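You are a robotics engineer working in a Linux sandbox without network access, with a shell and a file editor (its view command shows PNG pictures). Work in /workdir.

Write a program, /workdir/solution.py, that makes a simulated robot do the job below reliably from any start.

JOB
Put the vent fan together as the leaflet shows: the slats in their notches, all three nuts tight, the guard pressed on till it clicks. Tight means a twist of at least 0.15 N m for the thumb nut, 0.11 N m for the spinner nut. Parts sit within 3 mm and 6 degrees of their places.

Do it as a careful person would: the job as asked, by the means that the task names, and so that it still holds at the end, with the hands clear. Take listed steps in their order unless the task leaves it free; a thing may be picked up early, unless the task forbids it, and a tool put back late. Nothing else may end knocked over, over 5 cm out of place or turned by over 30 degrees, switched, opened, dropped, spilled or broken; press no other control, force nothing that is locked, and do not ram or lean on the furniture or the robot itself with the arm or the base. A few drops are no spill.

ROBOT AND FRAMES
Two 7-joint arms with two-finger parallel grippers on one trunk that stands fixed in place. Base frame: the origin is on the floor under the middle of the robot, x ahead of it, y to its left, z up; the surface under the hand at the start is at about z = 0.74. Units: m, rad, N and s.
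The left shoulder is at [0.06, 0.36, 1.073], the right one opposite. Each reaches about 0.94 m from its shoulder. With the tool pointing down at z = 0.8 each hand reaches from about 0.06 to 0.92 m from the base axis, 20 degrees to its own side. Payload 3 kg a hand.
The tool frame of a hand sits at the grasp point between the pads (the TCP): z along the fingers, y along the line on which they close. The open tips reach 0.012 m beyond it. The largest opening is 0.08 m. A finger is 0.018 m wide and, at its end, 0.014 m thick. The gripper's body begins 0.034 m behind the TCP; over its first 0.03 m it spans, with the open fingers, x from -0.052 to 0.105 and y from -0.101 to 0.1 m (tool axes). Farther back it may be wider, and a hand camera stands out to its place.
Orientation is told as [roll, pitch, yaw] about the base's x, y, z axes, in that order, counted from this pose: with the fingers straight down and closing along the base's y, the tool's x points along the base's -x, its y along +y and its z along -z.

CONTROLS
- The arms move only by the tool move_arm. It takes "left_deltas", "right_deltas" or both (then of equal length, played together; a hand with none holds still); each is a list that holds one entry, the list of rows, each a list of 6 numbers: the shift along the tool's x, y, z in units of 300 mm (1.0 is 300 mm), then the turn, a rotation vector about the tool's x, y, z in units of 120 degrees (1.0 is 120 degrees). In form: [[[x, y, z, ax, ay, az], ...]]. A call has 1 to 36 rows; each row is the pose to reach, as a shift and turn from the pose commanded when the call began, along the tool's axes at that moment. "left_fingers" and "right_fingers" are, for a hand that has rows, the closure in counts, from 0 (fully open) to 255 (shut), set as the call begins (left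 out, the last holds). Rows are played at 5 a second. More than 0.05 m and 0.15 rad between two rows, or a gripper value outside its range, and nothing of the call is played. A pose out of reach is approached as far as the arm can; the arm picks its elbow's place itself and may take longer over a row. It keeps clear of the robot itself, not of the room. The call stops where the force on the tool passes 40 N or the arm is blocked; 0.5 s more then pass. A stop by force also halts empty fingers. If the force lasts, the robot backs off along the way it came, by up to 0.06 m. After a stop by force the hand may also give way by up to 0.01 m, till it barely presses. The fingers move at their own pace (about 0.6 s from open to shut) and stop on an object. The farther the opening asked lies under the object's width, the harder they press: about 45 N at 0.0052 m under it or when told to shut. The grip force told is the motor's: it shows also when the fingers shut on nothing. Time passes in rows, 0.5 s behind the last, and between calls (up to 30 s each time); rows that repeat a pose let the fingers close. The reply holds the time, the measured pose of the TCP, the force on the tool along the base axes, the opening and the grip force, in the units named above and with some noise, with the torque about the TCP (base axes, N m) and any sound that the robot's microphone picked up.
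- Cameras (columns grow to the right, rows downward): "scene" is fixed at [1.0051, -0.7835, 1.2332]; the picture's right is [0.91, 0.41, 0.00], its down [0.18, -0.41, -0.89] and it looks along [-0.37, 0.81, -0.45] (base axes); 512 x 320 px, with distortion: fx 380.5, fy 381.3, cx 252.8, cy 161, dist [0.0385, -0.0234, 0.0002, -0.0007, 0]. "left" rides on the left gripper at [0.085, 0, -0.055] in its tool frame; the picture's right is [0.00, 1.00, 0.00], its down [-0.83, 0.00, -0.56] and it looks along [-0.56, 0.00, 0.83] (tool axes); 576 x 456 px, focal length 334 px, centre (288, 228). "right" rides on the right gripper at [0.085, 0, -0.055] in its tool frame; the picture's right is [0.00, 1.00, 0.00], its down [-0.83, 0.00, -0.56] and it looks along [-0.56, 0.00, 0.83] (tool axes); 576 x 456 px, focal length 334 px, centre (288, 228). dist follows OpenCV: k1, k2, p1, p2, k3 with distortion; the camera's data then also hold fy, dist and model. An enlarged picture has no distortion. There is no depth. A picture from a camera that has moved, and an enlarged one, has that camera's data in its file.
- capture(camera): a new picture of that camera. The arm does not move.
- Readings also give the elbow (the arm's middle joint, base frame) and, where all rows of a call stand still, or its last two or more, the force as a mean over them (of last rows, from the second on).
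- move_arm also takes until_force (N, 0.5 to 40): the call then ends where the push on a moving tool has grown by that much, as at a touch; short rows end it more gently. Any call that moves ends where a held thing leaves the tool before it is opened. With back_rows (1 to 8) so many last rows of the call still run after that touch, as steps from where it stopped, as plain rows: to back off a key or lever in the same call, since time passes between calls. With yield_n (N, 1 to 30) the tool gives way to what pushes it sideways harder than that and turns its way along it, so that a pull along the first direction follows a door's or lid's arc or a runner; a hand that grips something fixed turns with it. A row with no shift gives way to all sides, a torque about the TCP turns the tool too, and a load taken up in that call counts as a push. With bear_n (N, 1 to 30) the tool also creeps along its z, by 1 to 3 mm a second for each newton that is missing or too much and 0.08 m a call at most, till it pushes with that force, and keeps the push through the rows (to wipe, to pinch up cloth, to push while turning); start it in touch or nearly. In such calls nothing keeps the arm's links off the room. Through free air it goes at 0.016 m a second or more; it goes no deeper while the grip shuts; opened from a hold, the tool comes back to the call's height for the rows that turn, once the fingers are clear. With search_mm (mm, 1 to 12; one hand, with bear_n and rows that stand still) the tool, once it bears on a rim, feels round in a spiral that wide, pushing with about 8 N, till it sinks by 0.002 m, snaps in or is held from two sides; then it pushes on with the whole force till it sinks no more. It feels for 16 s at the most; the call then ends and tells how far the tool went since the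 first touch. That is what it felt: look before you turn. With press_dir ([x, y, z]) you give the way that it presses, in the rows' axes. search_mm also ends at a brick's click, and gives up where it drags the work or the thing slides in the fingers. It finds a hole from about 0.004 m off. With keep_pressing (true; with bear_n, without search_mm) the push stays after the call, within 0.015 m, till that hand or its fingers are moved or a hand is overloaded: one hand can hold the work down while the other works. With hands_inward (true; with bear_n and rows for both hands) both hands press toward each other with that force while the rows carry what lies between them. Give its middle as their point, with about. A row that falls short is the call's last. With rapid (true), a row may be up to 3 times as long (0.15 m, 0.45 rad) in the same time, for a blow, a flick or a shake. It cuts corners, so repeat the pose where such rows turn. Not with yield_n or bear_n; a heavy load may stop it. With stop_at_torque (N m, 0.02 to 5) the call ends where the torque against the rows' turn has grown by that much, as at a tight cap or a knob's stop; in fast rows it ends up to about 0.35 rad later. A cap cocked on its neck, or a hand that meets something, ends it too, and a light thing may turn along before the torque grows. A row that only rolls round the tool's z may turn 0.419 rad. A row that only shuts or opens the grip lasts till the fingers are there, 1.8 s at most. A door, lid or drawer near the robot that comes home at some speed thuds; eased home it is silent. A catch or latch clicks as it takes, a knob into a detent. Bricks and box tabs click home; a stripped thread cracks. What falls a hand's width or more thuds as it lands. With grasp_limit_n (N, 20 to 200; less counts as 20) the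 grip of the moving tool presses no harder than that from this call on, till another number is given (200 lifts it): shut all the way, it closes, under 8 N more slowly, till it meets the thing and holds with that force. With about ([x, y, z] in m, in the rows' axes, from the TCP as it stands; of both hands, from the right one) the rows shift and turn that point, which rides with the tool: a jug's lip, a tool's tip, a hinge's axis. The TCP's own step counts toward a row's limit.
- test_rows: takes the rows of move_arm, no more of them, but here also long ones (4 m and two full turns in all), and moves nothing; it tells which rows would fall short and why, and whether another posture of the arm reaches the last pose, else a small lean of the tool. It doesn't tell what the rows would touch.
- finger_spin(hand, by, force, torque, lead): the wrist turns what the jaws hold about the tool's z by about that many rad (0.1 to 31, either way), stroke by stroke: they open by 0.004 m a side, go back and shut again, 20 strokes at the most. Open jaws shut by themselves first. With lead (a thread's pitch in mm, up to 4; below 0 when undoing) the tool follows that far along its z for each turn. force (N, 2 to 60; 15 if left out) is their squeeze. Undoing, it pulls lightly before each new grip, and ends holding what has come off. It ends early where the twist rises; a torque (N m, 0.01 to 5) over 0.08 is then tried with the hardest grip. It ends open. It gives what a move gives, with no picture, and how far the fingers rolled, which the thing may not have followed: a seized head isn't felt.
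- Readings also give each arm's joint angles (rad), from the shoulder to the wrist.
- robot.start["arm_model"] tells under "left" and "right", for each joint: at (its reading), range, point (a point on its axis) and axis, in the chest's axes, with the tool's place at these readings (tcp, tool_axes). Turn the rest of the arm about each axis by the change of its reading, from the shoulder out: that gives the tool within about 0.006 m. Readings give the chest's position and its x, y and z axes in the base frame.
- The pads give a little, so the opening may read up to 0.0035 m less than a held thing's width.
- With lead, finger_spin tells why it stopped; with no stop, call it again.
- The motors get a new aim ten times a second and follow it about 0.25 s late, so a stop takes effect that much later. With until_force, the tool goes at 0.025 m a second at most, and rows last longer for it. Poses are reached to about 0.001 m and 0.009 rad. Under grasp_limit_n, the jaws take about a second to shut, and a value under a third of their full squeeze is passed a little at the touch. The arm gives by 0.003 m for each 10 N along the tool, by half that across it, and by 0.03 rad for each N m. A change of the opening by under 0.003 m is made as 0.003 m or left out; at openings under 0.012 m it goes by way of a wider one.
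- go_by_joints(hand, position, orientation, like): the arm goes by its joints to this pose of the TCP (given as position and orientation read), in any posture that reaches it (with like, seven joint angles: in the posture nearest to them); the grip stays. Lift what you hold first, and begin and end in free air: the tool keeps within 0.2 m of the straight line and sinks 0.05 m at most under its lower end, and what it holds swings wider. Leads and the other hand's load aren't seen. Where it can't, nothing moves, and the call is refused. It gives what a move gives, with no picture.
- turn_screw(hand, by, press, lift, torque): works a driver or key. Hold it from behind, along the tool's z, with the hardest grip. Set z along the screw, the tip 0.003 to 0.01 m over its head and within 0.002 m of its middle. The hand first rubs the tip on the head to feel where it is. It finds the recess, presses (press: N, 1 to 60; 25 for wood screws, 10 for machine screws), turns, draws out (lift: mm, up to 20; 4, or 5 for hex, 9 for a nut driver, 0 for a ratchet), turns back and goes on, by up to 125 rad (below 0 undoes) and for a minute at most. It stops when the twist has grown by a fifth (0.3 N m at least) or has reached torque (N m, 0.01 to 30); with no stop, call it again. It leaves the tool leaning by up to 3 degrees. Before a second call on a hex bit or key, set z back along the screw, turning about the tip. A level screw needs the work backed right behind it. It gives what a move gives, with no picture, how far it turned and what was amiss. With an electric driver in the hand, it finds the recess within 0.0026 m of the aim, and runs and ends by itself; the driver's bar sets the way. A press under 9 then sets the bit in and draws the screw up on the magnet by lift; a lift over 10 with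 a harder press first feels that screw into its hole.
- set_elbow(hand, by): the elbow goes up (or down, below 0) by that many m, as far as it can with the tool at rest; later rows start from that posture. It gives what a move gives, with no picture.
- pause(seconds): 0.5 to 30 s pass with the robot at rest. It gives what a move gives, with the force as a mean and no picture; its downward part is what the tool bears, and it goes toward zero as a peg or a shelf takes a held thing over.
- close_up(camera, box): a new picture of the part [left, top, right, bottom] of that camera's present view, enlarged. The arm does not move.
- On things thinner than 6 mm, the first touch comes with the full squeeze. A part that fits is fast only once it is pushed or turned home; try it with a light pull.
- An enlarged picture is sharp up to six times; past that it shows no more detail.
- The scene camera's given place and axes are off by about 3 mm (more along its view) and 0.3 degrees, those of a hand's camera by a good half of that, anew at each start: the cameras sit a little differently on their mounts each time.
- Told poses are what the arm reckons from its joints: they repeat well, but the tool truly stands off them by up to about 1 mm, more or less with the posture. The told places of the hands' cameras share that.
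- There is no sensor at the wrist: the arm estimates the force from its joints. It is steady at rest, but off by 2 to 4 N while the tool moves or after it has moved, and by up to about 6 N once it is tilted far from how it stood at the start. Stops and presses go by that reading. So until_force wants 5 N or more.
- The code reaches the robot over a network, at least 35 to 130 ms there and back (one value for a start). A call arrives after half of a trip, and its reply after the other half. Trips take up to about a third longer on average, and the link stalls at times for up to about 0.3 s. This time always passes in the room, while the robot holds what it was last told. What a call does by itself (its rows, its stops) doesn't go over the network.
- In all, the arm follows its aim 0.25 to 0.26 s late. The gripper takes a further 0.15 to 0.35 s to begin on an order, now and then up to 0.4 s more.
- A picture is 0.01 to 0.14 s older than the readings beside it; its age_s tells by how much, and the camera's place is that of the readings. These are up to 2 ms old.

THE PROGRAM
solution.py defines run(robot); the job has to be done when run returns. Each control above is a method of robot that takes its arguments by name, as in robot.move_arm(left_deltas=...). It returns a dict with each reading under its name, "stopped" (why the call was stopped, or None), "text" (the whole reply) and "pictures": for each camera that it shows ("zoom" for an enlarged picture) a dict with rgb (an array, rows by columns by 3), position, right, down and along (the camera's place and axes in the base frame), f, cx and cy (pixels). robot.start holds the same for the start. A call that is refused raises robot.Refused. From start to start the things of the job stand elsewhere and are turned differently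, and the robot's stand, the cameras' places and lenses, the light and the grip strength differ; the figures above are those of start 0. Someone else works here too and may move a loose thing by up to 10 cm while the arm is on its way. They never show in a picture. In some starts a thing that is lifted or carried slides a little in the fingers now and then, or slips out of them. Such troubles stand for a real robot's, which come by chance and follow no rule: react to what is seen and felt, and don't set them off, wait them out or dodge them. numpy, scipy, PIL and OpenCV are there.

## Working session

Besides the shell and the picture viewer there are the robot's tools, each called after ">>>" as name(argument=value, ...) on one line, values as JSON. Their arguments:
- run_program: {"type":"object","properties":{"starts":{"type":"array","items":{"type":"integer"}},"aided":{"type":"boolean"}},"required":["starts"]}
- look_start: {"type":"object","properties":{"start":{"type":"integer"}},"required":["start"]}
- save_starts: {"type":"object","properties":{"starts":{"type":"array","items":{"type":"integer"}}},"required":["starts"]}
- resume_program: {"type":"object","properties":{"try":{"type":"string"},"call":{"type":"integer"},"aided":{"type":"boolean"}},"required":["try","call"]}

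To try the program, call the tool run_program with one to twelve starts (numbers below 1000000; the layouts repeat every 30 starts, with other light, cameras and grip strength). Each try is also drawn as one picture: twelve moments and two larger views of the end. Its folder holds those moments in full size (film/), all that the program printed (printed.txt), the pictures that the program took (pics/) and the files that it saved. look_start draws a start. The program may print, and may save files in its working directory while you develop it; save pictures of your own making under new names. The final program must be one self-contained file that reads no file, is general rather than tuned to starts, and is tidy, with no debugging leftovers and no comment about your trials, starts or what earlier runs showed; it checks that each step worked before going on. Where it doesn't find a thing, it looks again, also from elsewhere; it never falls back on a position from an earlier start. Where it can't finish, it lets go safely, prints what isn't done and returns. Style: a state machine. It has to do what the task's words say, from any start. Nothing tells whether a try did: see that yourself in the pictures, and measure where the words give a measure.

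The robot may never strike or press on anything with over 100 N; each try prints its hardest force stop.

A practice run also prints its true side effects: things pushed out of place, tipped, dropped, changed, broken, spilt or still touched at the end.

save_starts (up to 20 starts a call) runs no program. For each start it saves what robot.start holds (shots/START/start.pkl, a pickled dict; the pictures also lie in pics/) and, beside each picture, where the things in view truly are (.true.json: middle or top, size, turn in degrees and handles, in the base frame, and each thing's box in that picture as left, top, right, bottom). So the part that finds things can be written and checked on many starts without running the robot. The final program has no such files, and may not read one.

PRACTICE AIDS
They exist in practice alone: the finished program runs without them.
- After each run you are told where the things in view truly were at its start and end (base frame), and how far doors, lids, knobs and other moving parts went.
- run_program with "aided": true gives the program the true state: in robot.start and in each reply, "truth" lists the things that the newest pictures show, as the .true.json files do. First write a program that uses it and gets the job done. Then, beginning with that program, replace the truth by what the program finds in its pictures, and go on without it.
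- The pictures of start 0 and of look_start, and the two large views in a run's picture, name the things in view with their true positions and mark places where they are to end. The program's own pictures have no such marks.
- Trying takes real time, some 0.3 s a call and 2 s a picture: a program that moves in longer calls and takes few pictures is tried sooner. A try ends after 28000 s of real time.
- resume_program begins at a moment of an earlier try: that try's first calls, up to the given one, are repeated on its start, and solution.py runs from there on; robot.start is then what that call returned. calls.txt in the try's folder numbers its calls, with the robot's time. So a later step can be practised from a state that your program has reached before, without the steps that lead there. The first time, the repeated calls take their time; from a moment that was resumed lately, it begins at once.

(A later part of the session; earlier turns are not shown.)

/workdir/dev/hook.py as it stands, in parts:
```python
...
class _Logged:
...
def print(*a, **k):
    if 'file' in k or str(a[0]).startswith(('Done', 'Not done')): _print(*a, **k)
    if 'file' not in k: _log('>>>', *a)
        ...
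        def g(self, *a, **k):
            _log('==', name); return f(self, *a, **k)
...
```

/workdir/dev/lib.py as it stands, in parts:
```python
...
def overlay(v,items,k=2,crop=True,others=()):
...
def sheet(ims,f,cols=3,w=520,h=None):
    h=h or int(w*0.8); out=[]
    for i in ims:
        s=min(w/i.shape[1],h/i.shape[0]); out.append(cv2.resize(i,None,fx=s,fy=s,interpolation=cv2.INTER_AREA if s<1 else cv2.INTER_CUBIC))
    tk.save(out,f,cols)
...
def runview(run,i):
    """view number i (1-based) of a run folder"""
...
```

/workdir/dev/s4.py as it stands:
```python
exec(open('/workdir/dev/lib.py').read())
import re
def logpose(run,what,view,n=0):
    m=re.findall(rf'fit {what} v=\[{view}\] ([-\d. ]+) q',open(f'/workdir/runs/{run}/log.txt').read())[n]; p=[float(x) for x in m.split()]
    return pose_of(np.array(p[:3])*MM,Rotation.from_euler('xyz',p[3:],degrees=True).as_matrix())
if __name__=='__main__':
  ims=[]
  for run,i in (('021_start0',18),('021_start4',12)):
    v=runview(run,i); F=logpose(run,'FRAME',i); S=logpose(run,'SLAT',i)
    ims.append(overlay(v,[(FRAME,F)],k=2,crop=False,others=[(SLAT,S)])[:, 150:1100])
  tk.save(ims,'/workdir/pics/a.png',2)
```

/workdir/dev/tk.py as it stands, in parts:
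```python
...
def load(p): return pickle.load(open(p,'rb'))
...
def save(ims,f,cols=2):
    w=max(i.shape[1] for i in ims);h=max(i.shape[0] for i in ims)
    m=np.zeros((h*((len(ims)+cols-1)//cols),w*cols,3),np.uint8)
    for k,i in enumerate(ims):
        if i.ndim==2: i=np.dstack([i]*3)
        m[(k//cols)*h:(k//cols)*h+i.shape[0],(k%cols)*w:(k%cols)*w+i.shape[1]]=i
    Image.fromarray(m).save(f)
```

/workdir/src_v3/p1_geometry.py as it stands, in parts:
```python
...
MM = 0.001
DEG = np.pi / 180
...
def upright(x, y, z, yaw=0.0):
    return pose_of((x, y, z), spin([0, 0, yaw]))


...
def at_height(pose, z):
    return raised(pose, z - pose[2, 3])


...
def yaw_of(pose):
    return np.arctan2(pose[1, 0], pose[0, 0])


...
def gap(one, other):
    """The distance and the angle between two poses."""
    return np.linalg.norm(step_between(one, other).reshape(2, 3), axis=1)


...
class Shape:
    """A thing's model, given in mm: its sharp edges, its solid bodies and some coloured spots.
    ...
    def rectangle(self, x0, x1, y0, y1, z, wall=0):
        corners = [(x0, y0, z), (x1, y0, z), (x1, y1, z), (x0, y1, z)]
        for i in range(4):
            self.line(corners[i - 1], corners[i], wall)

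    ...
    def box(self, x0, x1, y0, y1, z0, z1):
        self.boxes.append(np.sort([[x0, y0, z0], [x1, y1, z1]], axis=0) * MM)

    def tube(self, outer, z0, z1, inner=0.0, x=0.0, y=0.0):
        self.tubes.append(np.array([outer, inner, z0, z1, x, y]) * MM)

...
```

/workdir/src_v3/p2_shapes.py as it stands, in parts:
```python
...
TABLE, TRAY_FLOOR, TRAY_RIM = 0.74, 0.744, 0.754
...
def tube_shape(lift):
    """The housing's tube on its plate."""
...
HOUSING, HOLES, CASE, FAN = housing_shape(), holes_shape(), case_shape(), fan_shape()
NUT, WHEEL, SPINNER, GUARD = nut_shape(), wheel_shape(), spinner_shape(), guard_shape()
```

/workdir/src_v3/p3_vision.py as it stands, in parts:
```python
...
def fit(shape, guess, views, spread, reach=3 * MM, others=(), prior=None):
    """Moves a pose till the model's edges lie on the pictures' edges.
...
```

View /workdir/pics/a.png

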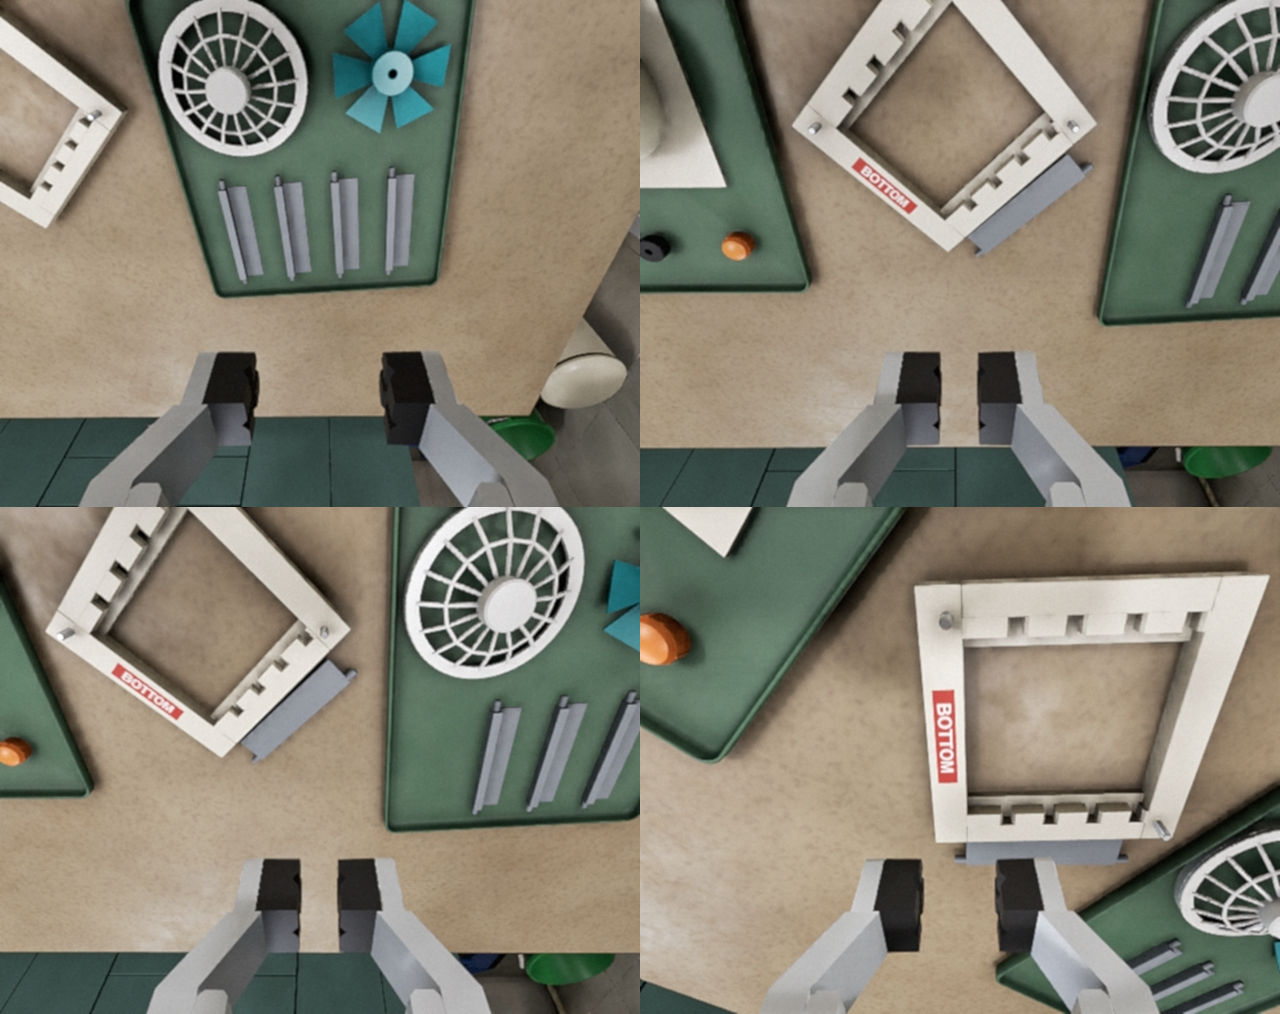

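```bash
cd /workdir && ls runs/030_start35/film | head -20; python - <<'E'
from PIL import Image
import glob
f=sorted(glob.glob('/workdir/runs/030_start35/film/*.png'))
ims=[Image.open(x).convert('RGB') for x in (f[1],f[4],f[7],f[9])]
print(ims[0].size)
w,h=ims[0].size
o=Image.new('RGB',(2*w,2*h))
for i,m in enumerate(ims): o.paste(m.resize((w,h)),((i%2)*w,(i//2)*h))
o=o.resize((1500,int(1500*h/w))); o.save('/workdir/pics/a.png')
E
```

```text
00_0s.png
01_13s.png
02_32s.png
03_46s.png
04_60s.png
05_85s.png
06_96s.png
07_115s.png
08_131s.png
09_150s.png
10_188s.png
11_211s.png
(640, 400)
```

View /workdir/pics/a.png

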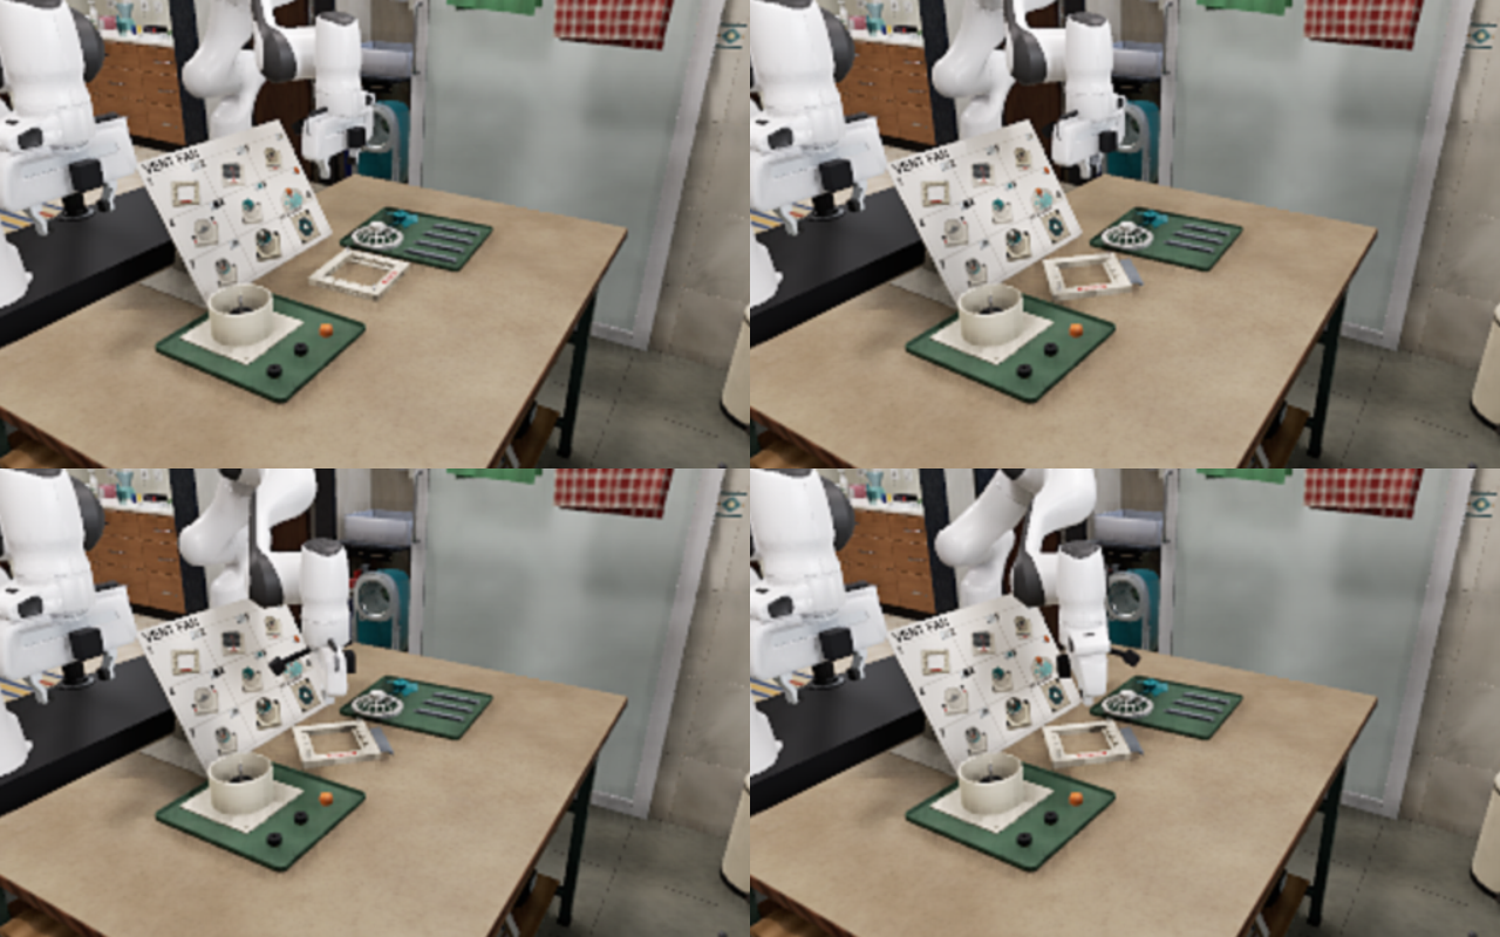

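```bash
cd /workdir && python dev/dig.py 029 | grep -E "start|DROP" | cut -c1-150; ls shots | tr '\n' ' '; ls runs/029_start11/pics | grep -c true
```

```text
029_start0 
  #35 DROP slat 23/24 [.631, -.056, .751] 45.0 0 [.746, .755] | 
  #73 DROP slat 13/24 [.699, .064, .745] 127.0 0 [.74, .749] | 
  #131 DROP slat 19/24 [.618, -.014, .755] 55.0 9 [.74, .77] | 
  #213 DROP slat 21/24 [.571, .001, .756] 45.0 5 [.746, .766] | R: met slat x2 | 
  #298 DROP housing 13/17 [.596, -.038, .8] 51.0 5 [.756, .844] | 
  #334 DROP housing 11/17 [.605, -.08, .792] 42.0 0 [.756, .828] | 
  #391 DROP thumb nut 7/14 [.664, -.208, .752] 75.0 0 [.744, .761] | Done.
029_start1 
  #78 DROP slat 1/24 [.759, .312, .749] -18.0 0 [.744, .753] | 
  #114 DROP slat 5/24 [.751, .287, .749] 161.0 0 [.744, .753] | 
  #197 DROP housing 14/17 [.639, .021, .799] 45.0 6 [.756, .842] | 
  #682 DROP fan wheel 5/25 [.603, .33, .755] 74.0 1 [.744, .767] | 
  #722 DROP fan wheel 16/25 [.645, .144, .774] -78.0 11 [.752, .796] | 
  #760 DROP fan wheel 16/25 [.647, .142, .771] -24.0 16 [.742, .8] | wheel: fan wheel has moved x23 | Not done: wheel, spinner, guard, finish
029_start3 
  #55 DROP slat 18/23 [.543, .046, .752] 5.0 156 [.732, .772] | R: slat has moved x3 | R: missed slat x3 | R: slat has moved | R: missed slat | R: sla
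  #244 DROP slat 22/24 [.57, -.003, .796] 44.0 0 [.791, .801] | 
  #283 DROP slat 3/24 [.658, .204, .749] -179.0 0 [.744, .753] | 
  #319 DROP slat 17/24 [.597, .043, .761] 68.0 0 [.756, .765] | 
  #379 DROP slat 15/23 [.609, .096, .757] 79.0 13 [.738, .775] | R: met slat | R: slat has moved | R: missed slat x5 | Not done: slats, housing, thumb
029_start5 
  #34 DROP slat 18/24 [.649, .074, .758] 72.0 14 [.739, .776] | 
  #70 DROP slat 14/24 [.693, .14, .753] 126.0 90 [.74, .766] | R: slat has moved | R: missed slat | R: slat has moved x2 | R: missed slat x2 | R: slat
029_start9 
  #56 DROP slat 7/24 [.693, .164, .754] 166.0 5 [.743, .765] | 
  #92 DROP slat 16/24 [.658, .04, .764] 95.0 78 [.738, .789] | R: slat has moved | R: missed slat | R: slat has moved x2 | R: missed slat x2 | R: slat
  #266 DROP slat 11/24 [.667, .079, .754] 125.0 9 [.74, .769] | 
  #841 DROP fan wheel 10/25 [.598, .117, .769] 123.0 25 [.738, .801] | 
  #877 DROP fan wheel 16/25 [.568, .095, .765] 161.0 0 [.754, .776] | 
  #913 DROP fan wheel 8/25 [.622, .153, .768] -14.0 22 [.733, .803] | wheel: fan wheel has moved x23 | Not done: wheel, spinner, guard, finish
029_start10 slats: slat has slid in fingers | 
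  #121 DROP slat 17/23 [.679, .138, .769] 85.0 90 [.756, .782] | R: missed slat | R: met slat x9 | slats: no slat is in sight | R: slat has moved | R:
029_start11 
  #78 DROP slat 14/24 [.69, .128, .76] 93.0 2 [.753, .767] | R: missed slat x2 | R: slat has moved | R: met slat | R: slat has moved | R: missed slat 
  #178 DROP slat 12/24 [.721, .153, .758] 108.0 13 [.74, .777] | R: met slat x3 | 
  #269 DROP slat 7/24 [.731, .271, .749] 145.0 0 [.744, .753] | R: slat has moved | slats: no slat is in sight | R: missed slat | slats: no slat is in
  #487 DROP slat 12/23 [.682, .172, .756] 23.0 12 [.743, .768] | 
  #547 DROP housing 14/17 [.649, .007, .8] 48.0 6 [.756, .844] | R: housing has moved x2 | 
  #640 DROP thumb nut 13/14 [.656, -.08, .774] 6.0 0 [.766, .783] | 
  #676 DROP thumb nut 10/14 [.68, -.116, .748] 7.0 0 [.74, .757] | 
  #927 DROP thumb nut 12/17 [.687, -.154, .789] 68.0 0 [.78, .797] | R: met thumb nut | R: thumb nut has moved x2 | R: met thumb nut | thumb_nut: work
029_start12 
  #55 DROP slat 13/24 [.76, .074, .76] 105.0 1 [.754, .766] | 
  #91 DROP slat 3/24 [.825, .208, .749] 173.0 0 [.744, .753] | 
  #128 DROP slat 21/24 [.71, -.028, .756] 48.0 5 [.746, .766] | 
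  #166 DROP slat 4/24 [.818, .199, .749] 164.0 0 [.744, .753] | 
  #202 DROP slat 8/23 [.785, .136, .754] 145.0 171 [.741, .767] | R: met slat | R: slat has moved x6 | R: missed slat | R: slat has moved x8 | R: miss
0 1 10 11 12 13 14 2 3 30 31 32 33 34 35 36 37 38 39 4 40 41 42 43 44 5 6 60 61 62 63 64 7 8 9 0
```

```bash
cd /workdir && cat > dev/bench_case.py <<'E'
exec(open('/workdir/dev/s4.py').read().split("if __name__")[0])
import ast
def cases():
    f='/workdir/dev/case_views.pkl'
    if os.path.exists(f): return pickle.load(open(f,'rb'))
    out=[]
    for d in sorted(glob.glob('/workdir/runs/030_start*')):
        run=d.split('/')[-1]; L=open(d+'/log.txt').read().split('\n'); seen=set()
        for i,l in enumerate(L):
            m=re.match(r'\s+fit CASE v=\[(\d+)\] ([-\d. ]+) q=([\d.]+)',l)
            if m and m[1] not in seen:
                seen.add(m[1]); out.append((run,int(m[1]),[float(x) for x in m[2].split()],float(m[3])))
    pickle.dump(out,open(f,'wb')); return out
if __name__=='__main__':
    C=cases(); print(len(C))
    for run in sorted({c[0] for c in C}): print(run,' '.join(f'{c[1]}:{c[3]:.2f}' for c in C if c[0]==run))
E
python dev/bench_case.py; grep -n -B8 -m1 "work isn't" runs/030_start42/log.txt | cut -c1-120
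```

```text
158
030_start30 42:0.72 43:0.72 50:0.87 51:0.86 52:0.77 53:0.83 60:0.82 61:0.82 67:0.81 68:0.83 74:0.70 75:0.84 80:0.58
030_start31 54:0.88 55:0.89 62:0.33 63:0.90 64:0.64 65:0.85 72:0.34 73:0.82 79:0.80 80:0.72 86:0.60 87:0.76 92:0.62
030_start33 51:0.93 52:0.93 59:0.96 60:0.95 61:0.89 62:0.89 69:0.48 70:0.91 76:0.91 77:0.88 83:0.70 84:0.94 89:0.73
030_start36 42:0.75 43:0.74 50:0.89 51:0.88 52:0.65 53:0.81 60:0.77 61:0.87 67:0.87 68:0.81 74:0.67 75:0.91 80:0.59
030_start39 42:0.84 43:0.84 50:0.92 51:0.91 52:0.70 53:0.80 60:0.84 61:0.82 68:0.83 69:0.84 75:0.70 76:0.84 81:0.50
030_start40 43:0.91 44:0.93 51:0.93 52:0.94 53:0.88 54:0.92 61:0.53 62:0.90 68:0.93 69:0.87 75:0.69 76:0.95 81:0.75
030_start41 42:0.96 43:0.96 50:0.48 51:0.53 52:0.42 53:0.46 55:0.88 56:0.50 57:0.88 58:0.67 59:0.71 66:0.35 67:0.32 68:0.29 70:0.73 71:0.77 72:0.73 73:0.72 74:0.77 75:0.68 76:0.67 77:0.75 78:0.77
030_start42 42:0.91 43:0.90 50:0.56 51:0.86 52:0.77 53:0.86 57:0.85 64:0.86 65:0.86 71:0.85 72:0.85 78:0.72 79:0.78 84:0.44 85:0.83 90:0.43 91:0.74 96:0.56
030_start43 42:0.89 43:0.90 50:0.93 51:0.94 52:0.92 53:0.91 60:0.92 61:0.90 67:0.92 68:0.92 74:0.70 75:0.92 80:0.67
030_start44 42:0.85 43:0.84 50:0.84 51:0.85 52:0.62 53:0.87 60:0.45 61:0.89 68:0.87 69:0.90 75:0.65 76:0.69 81:0.60
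030_start62 47:0.95 48:0.96 55:0.85 56:0.83 57:0.62 58:0.81 65:0.82 66:0.87 72:0.84 73:0.83 79:0.69 80:0.85 85:0.59
1652-#738 move_a L t=1008.3 n=19  p=[703.8, -41.9, 882.1] o=[0.0, 0.0, 0.1] F=[-0.2, -0.3, -0.5] Tz=-0.05 j=[0.571, 0.88
1653-      TRUTH finger guard [0.704, -0.042, 0.859] 90.0 0 [0.838, 0.88]
1654-#739 PIC 84 {'camera': 'left'}
1655-   fit GUARD v=[84] 704.1 -42.0 837.7 -0.1 -0.4 0.1 q=0.82 moved=[ 0.4 -0.  -0.4]
1656-   fit GUARD v=[84] 703.4 -41.9 835.4 -0.0 2.3 0.1 q=0.55 moved=[-0.3  0.   0.4]
1657-   fit GUARD v=[84] 704.4 -42.2 832.1 -0.3 1.5 0.1 q=0.37 moved=[ 0.7 -0.3  0.1]
1658-   fit GUARD v=[84] 704.1 -41.9 828.9 -0.0 -1.3 0.1 q=0.26 moved=[ 0.4  0.  -0.1]
1659-   fit CASE v=[84] 702.8 -42.9 739.8 0.0 0.0 121.8 q=0.44 moved=[-1.2 -0.7  0.5]
1660:>>> guard: the work isn't where it was
```

```bash
cd /workdir && cat > dev/t1.py <<'E'
exec(open('/workdir/dev/s4.py').read().split("if __name__")[0])
ims=[]
for run,i in (('030_start42',84),('030_start39',81)):
    v=runview(run,i); T=logpose(run,'CASE',i); G=logpose(run,'GUARD',i)
    ims.append(overlay(v,[(CASE,T)],k=2,crop=False,others=[(GUARD,G)]))
for run,i in (('030_start30',42),('030_start39',68)):
    v=runview(run,i); T=logpose(run,'CASE',i)
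    ims.append(overlay(v,[(CASE,T)],k=4,crop=True))
sheet(ims,'/workdir/pics/a.png',2,860)
E
python dev/t1.py
```

```text
(no output)
```

View /workdir/pics/a.png

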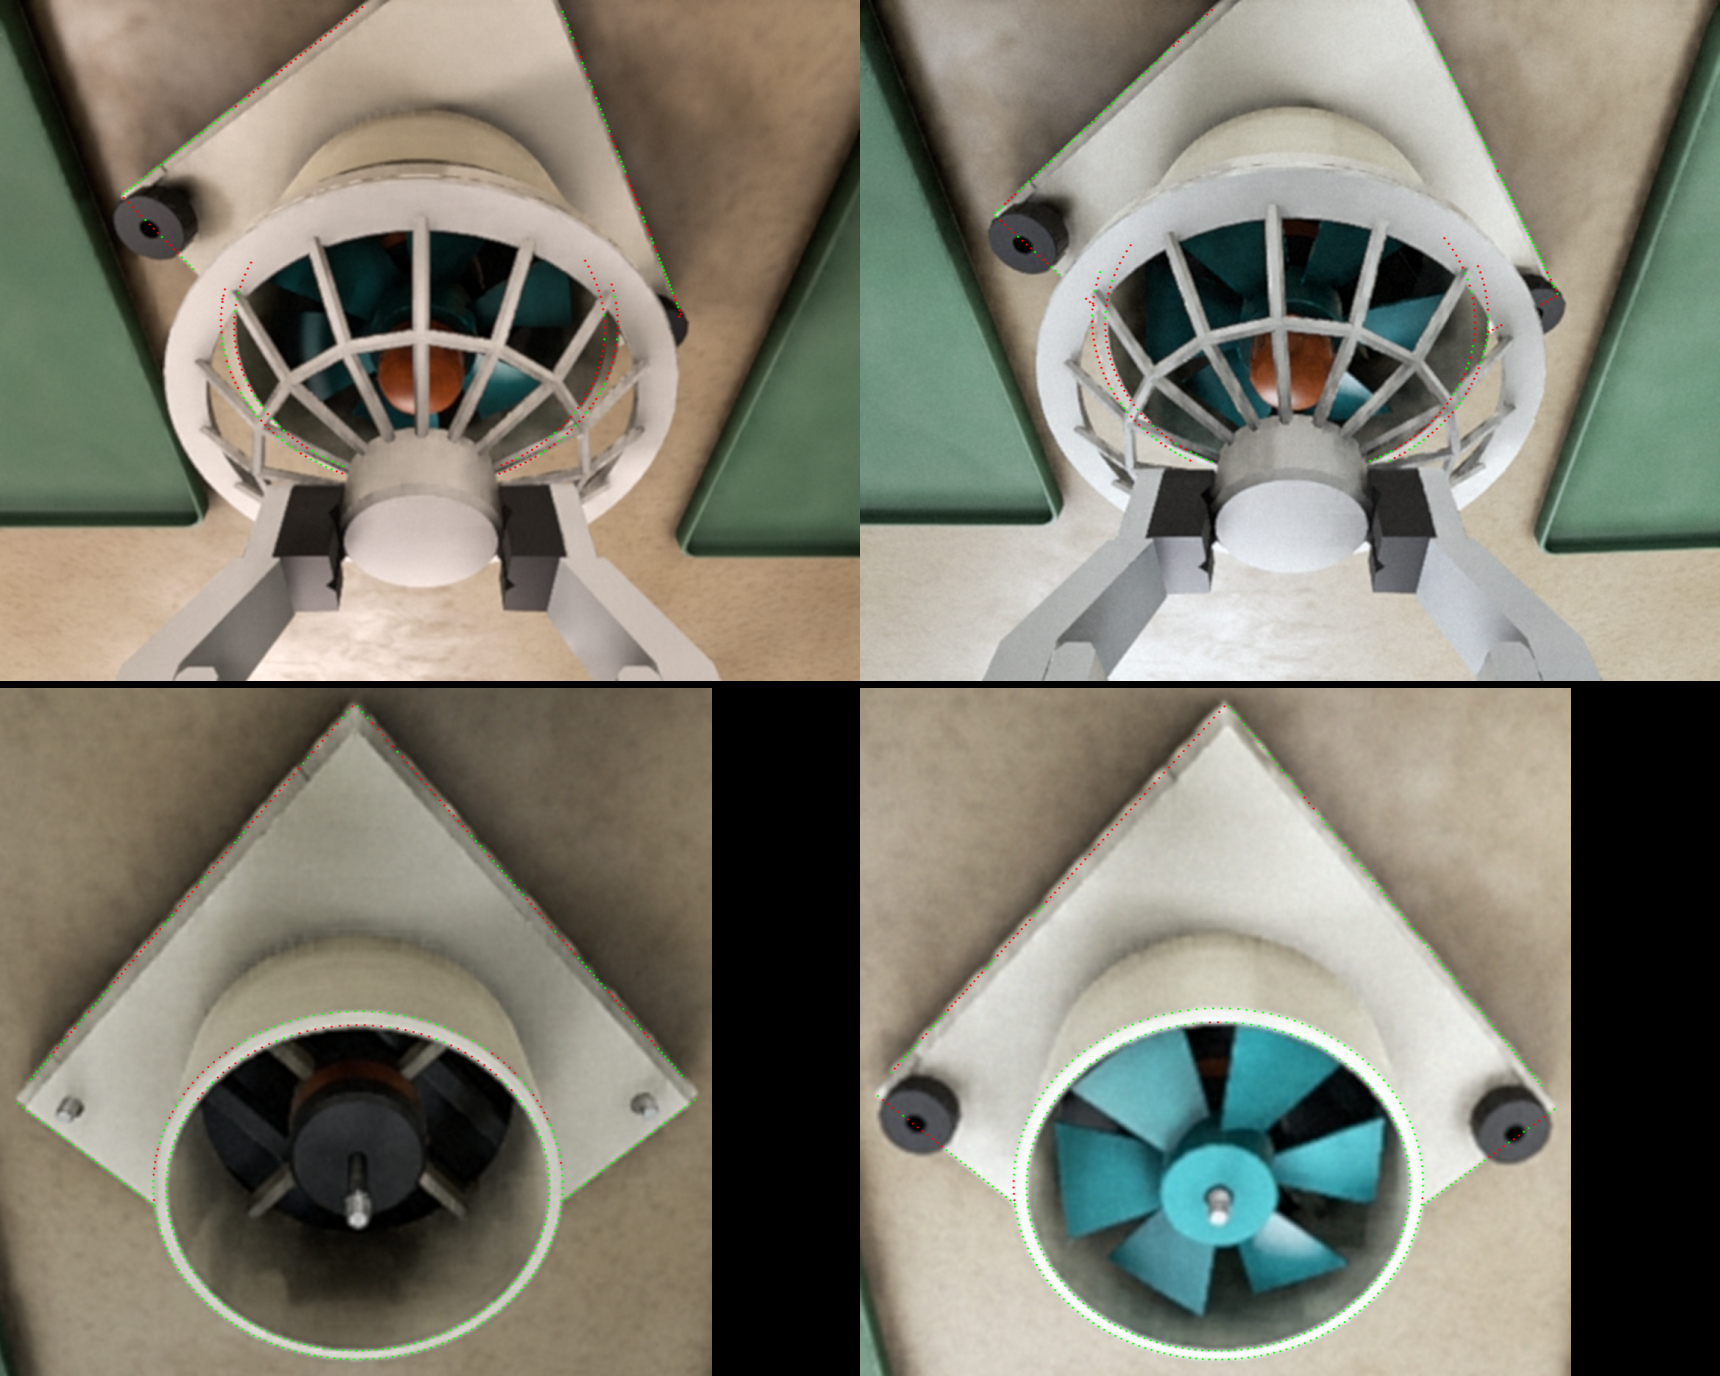

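```bash
cd /workdir && cat > dev/t2.py <<'E'
exec(open('/workdir/dev/bench_case.py').read().split("if __name__=='__main__':\n    C=")[0])
import time
def nuts(s):
    for side in (-1,1): s.tube(12,20,37,x=side*66,y=-side*66)
    return s
def A():
    s=tube_shape(16); s.rectangle(-77.1,77.1,-77.1,77.1,20,wall=4); return nuts(s)
def T_(): return tube_shape(16)
def B(foot):
    s=Shape(2.0,np.pi/2); s.tube(55.5,16,82); s.box(-77,77,-77,77,16,20); s.box(-80,80,-80,80,0,16)
    if foot: s.rectangle(-80,80,-80,80,16); s.rectangle(-80,80,-80,80,0)
    else: s.rectangle(-80,80,-80,80,16,wall=16)
    return nuts(s)
MA,MT,MB,MF=A(),T_(),B(0),B(1)
def multi(shape,g,v,spread,yaws,shifts,reach=3*MM):
    return sorted([fit(shape,upright(g[0,3]+dx*MM,g[1,3]+dy*MM,g[2,3],yaw_of(g)+y*DEG),[v],spread,reach,prior=g) for y in yaws for dx,dy in shifts],key=lambda p:-p[1])
S5=[(0,0),(3,0),(-3,0),(0,3),(0,-3)]
for run,i,p,q in cases():
    if run[-2:] not in sys.argv[1:]: continue
    v=runview(run,i); g=upright(p[0]*MM,p[1]*MM,TABLE,p[5]*DEG)
    t,qt=multi(MT,g,v,(.01,.01,1*MM,1e-6,1e-6,1e-6),[0],S5)[0]
    o=f'{run[-2:]} {i} z={v.hand[2,3]:.2f} old {p[0]:.1f} {p[1]:.1f} {p[5]:.1f} q{q:.2f} | T {t[0,3]*1e3:.1f} {t[1,3]*1e3:.1f} {t[2,3]*1e3:.1f} q{qt:.2f}'
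    for n,M,sp in (('A',MA,.3*MM),('B',MB,1*MM),('F',MF,1*MM)):
        r=multi(M,at_height(t,TABLE) if n!='A' else t,v,(sp,sp,.2*MM,1e-6,1e-6,.1),np.arange(-6,6.1,1.5),[(0,0)],2*MM)
        b,qb=r[0]; w=[x[1] for x in r if gap(x[0],b)[1]>1*DEG]
        o+=f' | {n} {(b[0,3]-t[0,3])*1e3:.1f} {(b[1,3]-t[1,3])*1e3:.1f} {yaw_of(b)/DEG:.1f} q{qb:.2f}/{max(w,default=0):.2f}'
    print(o)
E
time python dev/t2.py 41 30
```

```text
30 42 z=0.98 old 604.5 -27.2 -44.8 q0.72 | T 605.4 -27.1 739.3 q0.97 | A -0.2 0.0 -44.8 q0.99/0.74 | B -1.8 -0.1 -44.8 q0.90/0.45 | F -2.3 -0.1 -44.8 q0.58/0.41
30 43 z=0.98 old 604.7 -27.3 -44.8 q0.72 | T 605.6 -27.3 739.3 q0.97 | A -0.2 0.0 -44.8 q0.98/0.73 | B -1.8 -0.0 -44.8 q0.90/0.46 | F -2.3 -0.0 -44.7 q0.59/0.41
30 50 z=0.98 old 605.6 -28.5 -45.5 q0.87 | T 605.8 -28.7 739.2 q0.99 | A -0.2 0.0 -45.7 q0.97/0.75 | B -0.7 0.8 -45.3 q0.88/0.41 | F -1.1 0.7 -45.3 q0.62/0.41
30 51 z=0.98 old 605.9 -28.6 -45.4 q0.86 | T 606.1 -28.8 739.2 q0.97 | A -0.2 0.0 -45.7 q0.96/0.73 | B -0.6 0.7 -45.3 q0.89/0.45 | F -1.1 0.6 -45.4 q0.66/0.38
30 52 z=0.86 old 605.4 -28.5 -45.6 q0.77 | T 605.3 -28.5 740.3 q0.88 | A 0.1 -0.0 -45.6 q0.91/0.71 | B 0.6 0.8 -45.3 q0.94/0.50 | F 0.6 0.8 -45.3 q0.94/0.50
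30 53 z=0.98 old 603.1 -27.0 135.1 q0.83 | T 603.5 -26.9 739.4 q0.98 | A -0.2 0.0 134.6 q0.97/0.75 | B -0.8 -0.7 135.1 q0.87/0.40 | F -1.2 -0.8 135.1 q0.62/0.39
30 60 z=0.98 old 604.3 -26.5 134.6 q0.82 | T 604.7 -26.3 739.5 q0.99 | A -0.2 0.0 134.2 q0.96/0.76 | B -0.8 -0.7 134.6 q0.85/0.46 | F -1.2 -0.8 134.5 q0.58/0.44
30 61 z=0.98 old 604.3 -26.8 134.7 q0.82 | T 604.8 -26.6 739.4 q0.96 | A -0.2 0.0 134.3 q0.96/0.73 | B -1.0 -0.6 134.7 q0.86/0.46 | F -1.4 -0.7 134.8 q0.62/0.44
30 67 z=0.98 old 603.6 -28.1 134.5 q0.81 | T 604.1 -27.9 739.8 q0.97 | A -0.2 0.0 134.2 q0.96/0.76 | B -0.9 -0.7 134.6 q0.81/0.40 | F -1.3 -0.8 134.6 q0.68/0.41
30 68 z=0.98 old 603.9 -28.7 134.6 q0.83 | T 604.3 -28.5 739.3 q0.96 | A -0.1 0.0 134.0 q0.94/0.74 | B -0.7 -0.6 134.5 q0.87/0.49 | F -1.1 -0.8 134.5 q0.59/0.44
30 74 z=0.98 old 603.1 -27.7 133.4 q0.70 | T 603.2 -27.7 739.3 q0.99 | A 0.0 -0.0 128.3 q0.76/0.74 | B -0.6 0.7 126.0 q0.43/0.38 | F -0.7 0.7 126.2 q0.41/0.29
30 75 z=0.98 old 603.3 -27.5 120.5 q0.84 | T 603.3 -27.5 739.5 q0.98 | A -0.0 0.1 120.5 q0.84/0.80 | B 0.6 0.4 120.9 q0.82/0.45 | F -1.1 -0.6 120.9 q0.86/0.47
30 80 z=0.88 old 602.1 -28.1 120.9 q0.58 | T 602.0 -27.5 740.9 q0.47 | A 0.3 0.0 120.5 q0.51/0.46 | B -0.0 -0.8 121.0 q0.89/0.46 | F -0.0 -0.8 121.0 q0.89/0.46
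41 42 z=0.98 old 657.2 6.5 -44.8 q0.96 | T 657.4 6.5 739.6 q0.98 | A -0.1 -0.0 -44.9 q0.99/0.73 | B -0.4 0.0 -44.8 q0.94/0.42 | F -0.8 -0.0 -44.8 q0.74/0.38
41 43 z=0.98 old 657.1 6.3 -44.8 q0.96 | T 657.3 6.4 739.4 q0.97 | A -0.2 -0.1 -44.9 q0.98/0.73 | B -0.4 -0.0 -44.9 q0.96/0.42 | F -0.9 -0.0 -44.9 q0.72/0.36
41 50 z=0.98 old 658.0 7.2 -46.6 q0.48 | T 660.1 4.2 739.4 q0.99 | A -0.2 -0.0 -46.6 q0.91/0.77 | B 0.6 0.0 -46.6 q0.85/0.46 | F 0.2 -0.1 -46.6 q0.61/0.44
41 51 z=1.05 old 658.1 7.0 -46.6 q0.53 | T 660.1 3.9 739.1 q0.97 | A -0.2 0.0 -46.6 q0.80/0.74 | B 0.6 -0.1 -46.7 q0.95/0.44 | F 0.2 -0.1 -46.7 q0.80/0.48
41 52 z=1.05 old 657.6 7.8 -46.5 q0.42 | T 660.0 4.7 738.8 q0.96 | A -0.1 0.0 -45.5 q0.72/0.72 | B 0.9 -0.6 -46.6 q0.98/0.36 | F 0.6 -0.9 -46.6 q0.80/0.35
41 53 z=1.05 old 657.8 7.6 -46.6 q0.46 | T 660.0 4.3 738.9 q0.89 | A -0.0 0.0 -49.5 q0.68/0.68 | B 0.9 -0.0 -46.7 q0.97/0.36 | F 0.9 -0.0 -46.7 q0.97/0.36
41 55 z=0.98 old 660.5 4.4 -46.8 q0.88 | T 660.2 4.3 739.2 q0.98 | A -0.2 0.0 -46.7 q0.91/0.74 | B 0.5 0.1 -46.6 q0.89/0.43 | F 0.1 0.0 -46.7 q0.69/0.41
41 56 z=0.86 old 659.7 4.8 -46.4 q0.50 | T 659.1 4.9 740.3 q0.88 | A 0.1 -0.0 -46.7 q0.94/0.72 | B 1.4 0.1 -46.7 q0.93/0.45 | F 1.4 0.1 -46.7 q0.93/0.45
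41 57 z=0.98 old 660.3 4.3 -46.8 q0.88 | T 660.0 4.3 739.2 q0.98 | A -0.2 -0.0 -46.7 q0.91/0.75 | B 0.4 0.0 -46.7 q0.91/0.38 | F 0.0 -0.1 -46.7 q0.72/0.40
41 58 z=0.86 old 659.3 4.9 -46.0 q0.67 | T 659.0 5.0 740.2 q0.91 | A 0.1 -0.0 -46.7 q0.93/0.72 | B 1.4 0.1 -46.7 q0.94/0.47 | F 1.4 0.1 -46.7 q0.94/0.47
41 59 z=0.98 old 654.2 7.7 134.3 q0.71 | T 655.1 7.9 739.5 q0.99 | A -0.1 -0.0 134.4 q0.99/0.74 | B -1.7 -0.5 134.3 q0.97/0.43 | F -2.2 -0.6 134.3 q0.64/0.40
41 66 z=0.98 old 655.8 7.7 133.4 q0.35 | T 660.0 5.9 739.3 q1.00 | A -0.0 -0.0 132.2 q0.98/0.74 | B -1.6 -0.4 132.3 q0.85/0.38 | F -2.1 -0.4 132.3 q0.58/0.39
41 67 z=1.05 old 654.7 7.6 133.9 q0.32 | T 660.1 5.7 739.1 q0.96 | A -0.1 -0.0 132.2 q0.97/0.72 | B -1.3 -0.4 132.1 q0.99/0.54 | F -1.9 -0.5 132.2 q0.82/0.46
41 68 z=1.05 old 654.7 7.3 134.2 q0.29 | T 656.5 7.8 738.7 q0.39 | A 0.2 0.2 134.5 q0.40/0.33 | B 2.2 -2.4 132.3 q0.98/0.36 | F 2.0 -2.6 132.3 q0.79/0.34
41 70 z=0.98 old 660.2 5.7 128.6 q0.73 | T 660.2 5.8 739.3 q0.98 | A -0.1 -0.0 132.2 q0.97/0.74 | B -1.7 -0.4 132.2 q0.92/0.41 | F -2.1 -0.4 132.2 q0.69/0.41
41 71 z=0.86 old 659.2 6.5 130.1 q0.77 | T 659.2 6.5 739.9 q0.91 | A -0.0 -0.2 132.3 q0.95/0.68 | B -1.1 -0.7 132.2 q1.00/0.44 | F -1.1 -0.7 132.2 q1.00/0.44
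41 72 z=0.98 old 655.1 7.8 134.5 q0.73 | T 655.0 7.8 739.3 q0.98 | A -0.1 -0.0 137.5 q0.98/0.75 | B -1.5 -0.8 137.5 q0.81/0.43 | F -1.8 -0.8 137.6 q0.77/0.42
41 73 z=0.98 old 654.0 6.8 135.2 q0.72 | T 654.1 6.8 739.5 q0.99 | A -0.1 -0.0 136.6 q0.98/0.74 | B -1.6 -0.8 136.5 q0.89/0.43 | F -2.1 -0.7 136.5 q0.76/0.38
41 74 z=0.98 old 653.3 6.3 135.8 q0.77 | T 654.0 6.5 739.3 q0.98 | A -0.1 -0.0 136.3 q0.98/0.74 | B -1.5 -0.7 136.2 q0.90/0.43 | F -2.0 -0.6 136.2 q0.75/0.39
41 75 z=0.98 old 653.2 6.3 136.1 q0.68 | T 654.2 6.6 739.5 q0.97 | A -0.1 -0.0 136.3 q0.97/0.74 | B -1.5 -0.7 136.2 q0.90/0.42 | F -2.0 -0.7 136.2 q0.75/0.41
41 76 z=0.98 old 653.8 6.5 136.3 q0.67 | T 654.7 6.8 739.5 q0.98 | A -0.1 -0.0 136.2 q0.99/0.74 | B -1.5 -0.6 136.3 q0.85/0.50 | F -2.0 -0.7 136.2 q0.68/0.41
41 77 z=0.98 old 653.2 5.6 134.1 q0.75 | T 653.5 5.7 739.3 q1.00 | A -0.1 -0.0 135.1 q0.99/0.77 | B -1.5 -0.7 135.0 q0.94/0.46 | F -2.0 -0.6 135.0 q0.72/0.42
41 78 z=0.98 old 652.8 5.7 134.7 q0.77 | T 653.5 5.9 739.3 q0.99 | A -0.1 -0.0 134.9 q0.99/0.76 | B -1.5 -0.5 134.9 q0.92/0.41 | F -1.9 -0.5 134.7 q0.66/0.39
real	0m31.611s
user	0m31.469s
sys	0m0.147s
```

```bash
cd /workdir && python - <<'E'
import re,glob,numpy as np
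free=[]
for d in sorted(glob.glob('runs/030_start*')+glob.glob('runs/028_start*')):
    L=open(d+'/log.txt').read().split('\n'); seqs=[[]]; g=0
    for l in L:
        if l.startswith('== ') and seqs[-1]: seqs.append([])
        m=re.match(r'\s+twist (\d+) (\S+)',l)
        if m: seqs[-1].append((int(m[1]),float(m[2])))
        m=re.search(r"op=2[12]\.\d g=(\S+)",l)
        if m and ' R ' in l: g=m[1]
    o=[]
    for s in seqs:
        if not s: continue
        k=next((i for i,x in enumerate(s) if x[0]==8),len(s)); free+=[x[1] for x in s[2:k]]
        o.append(' '.join((f'{x[1]*100:.0f}' if x[0]==8 else f'({x[1]*100:.0f})') for x in s[k:k+14]))
    print(d[-2:],g,' | '.join(o))
print(np.percentile(free,[0,1,50,99,100]))
E
```

```text
t2 31.7 -2 -7 1 -3 4 -9 5 19 24 | -2 -3 2 4 3 12 26 24 | 0 2 -2 0 3 2 4 10 19 14 23 24
t4 32.8 -2 -1 -2 -2 -2 3 0 16 13 20 18 | -2 -2 -2 1 3 7 18 4 20 40 | 0 0 -1 1 4 7 14 11 13 18 19
t7 37.6 -3 -1 -3 1 -4 -4 -4 0 11 9 18 10 11 17 | -1 -3 -4 -2 1 9 19 28 | 2 0 3 3 8 12 15 30
t8 27.9 5 0 0 0 -2 -7 -1 16 13 14 13 18 16 24 | -1 -2 -4 3 -3 -7 4 11 10 14 12 7 21 21 | 2 1 0 2 0 0 4 8 19 18
30 44.2 1 -1 -3 1 1 20 14 18 18 20 40 22 | 0 -2 -7 1 10 3 31 23 | -1 -1 3 2 1 7 10 17 21
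31 28.4 -2 -3 -2 -1 -4 0 -2 6 20 21 3 9 10 17 | -3 -2 -2 -2 8 6 20 13 25 23 | -1 -2 -1 0 1 4 8 15 15 18 13 14 7 18
33 37.1 -2 -3 -2 -2 -2 0 8 7 6 27 20 40 32 | -1 -1 -1 -3 -1 3 9 13 19 24 23 | 1 2 2 1 1 6 12 12 16 9 22 26
35 0 
36 28.9 1 -1 -2 -3 -3 -1 6 13 26 18 22 24 | -2 0 -3 -2 -1 4 18 25 20 29 22 | 2 4 1 0 -3 7 12 13 28 28
39 40.9 -2 -2 -2 -2 -1 6 16 20 28 23 | -3 -1 -2 -3 15 -17 1 29 47 | 1 2 -1 0 3 11 16 16
40 33.9 0 -2 -2 -3 6 0 11 20 33 23 | -1 -2 -2 -1 -6 2 14 25 0 27 12 23 11 16 | 2 3 -1 0 3 5 9 14 23 17
41 30.6 -3 -2 -2 -2 -3 -1 4 16 22 34 | -6 -1 2 -3 3 2 8 4 34 15 26 19 29 12
42 39.4 -3 -1 -5 -3 -2 11 -8 3 28 6 7 8 15 9 | 0 -2 -2 -2 6 0 3 15 22 38 | 0 2 -2 -2 5 7 14 15 22 30
43 31.9 -4 -1 1 -4 -12 -3 1 8 13 25 34 | -2 -2 2 2 -1 6 4 21 13 36 27 | 4 3 1 -5 1 5 14 10 11 -6 20 16
44 43.1 -1 0 -1 -2 -1 8 -3 14 5 32 31 | -2 -1 -2 -2 0 13 20 17 26 29 | 3 0 0 1 0 0 1 8 15 16 22
62 36.9 1 -2 2 3 -2 8 5 6 27 30 | -1 -3 -4 4 6 -2 3 19 38 24 | 0 0 -3 -1 0 6 11 17 13 28 27
[-0.19   -0.1271 -0.01    0.11    0.26  ]
```

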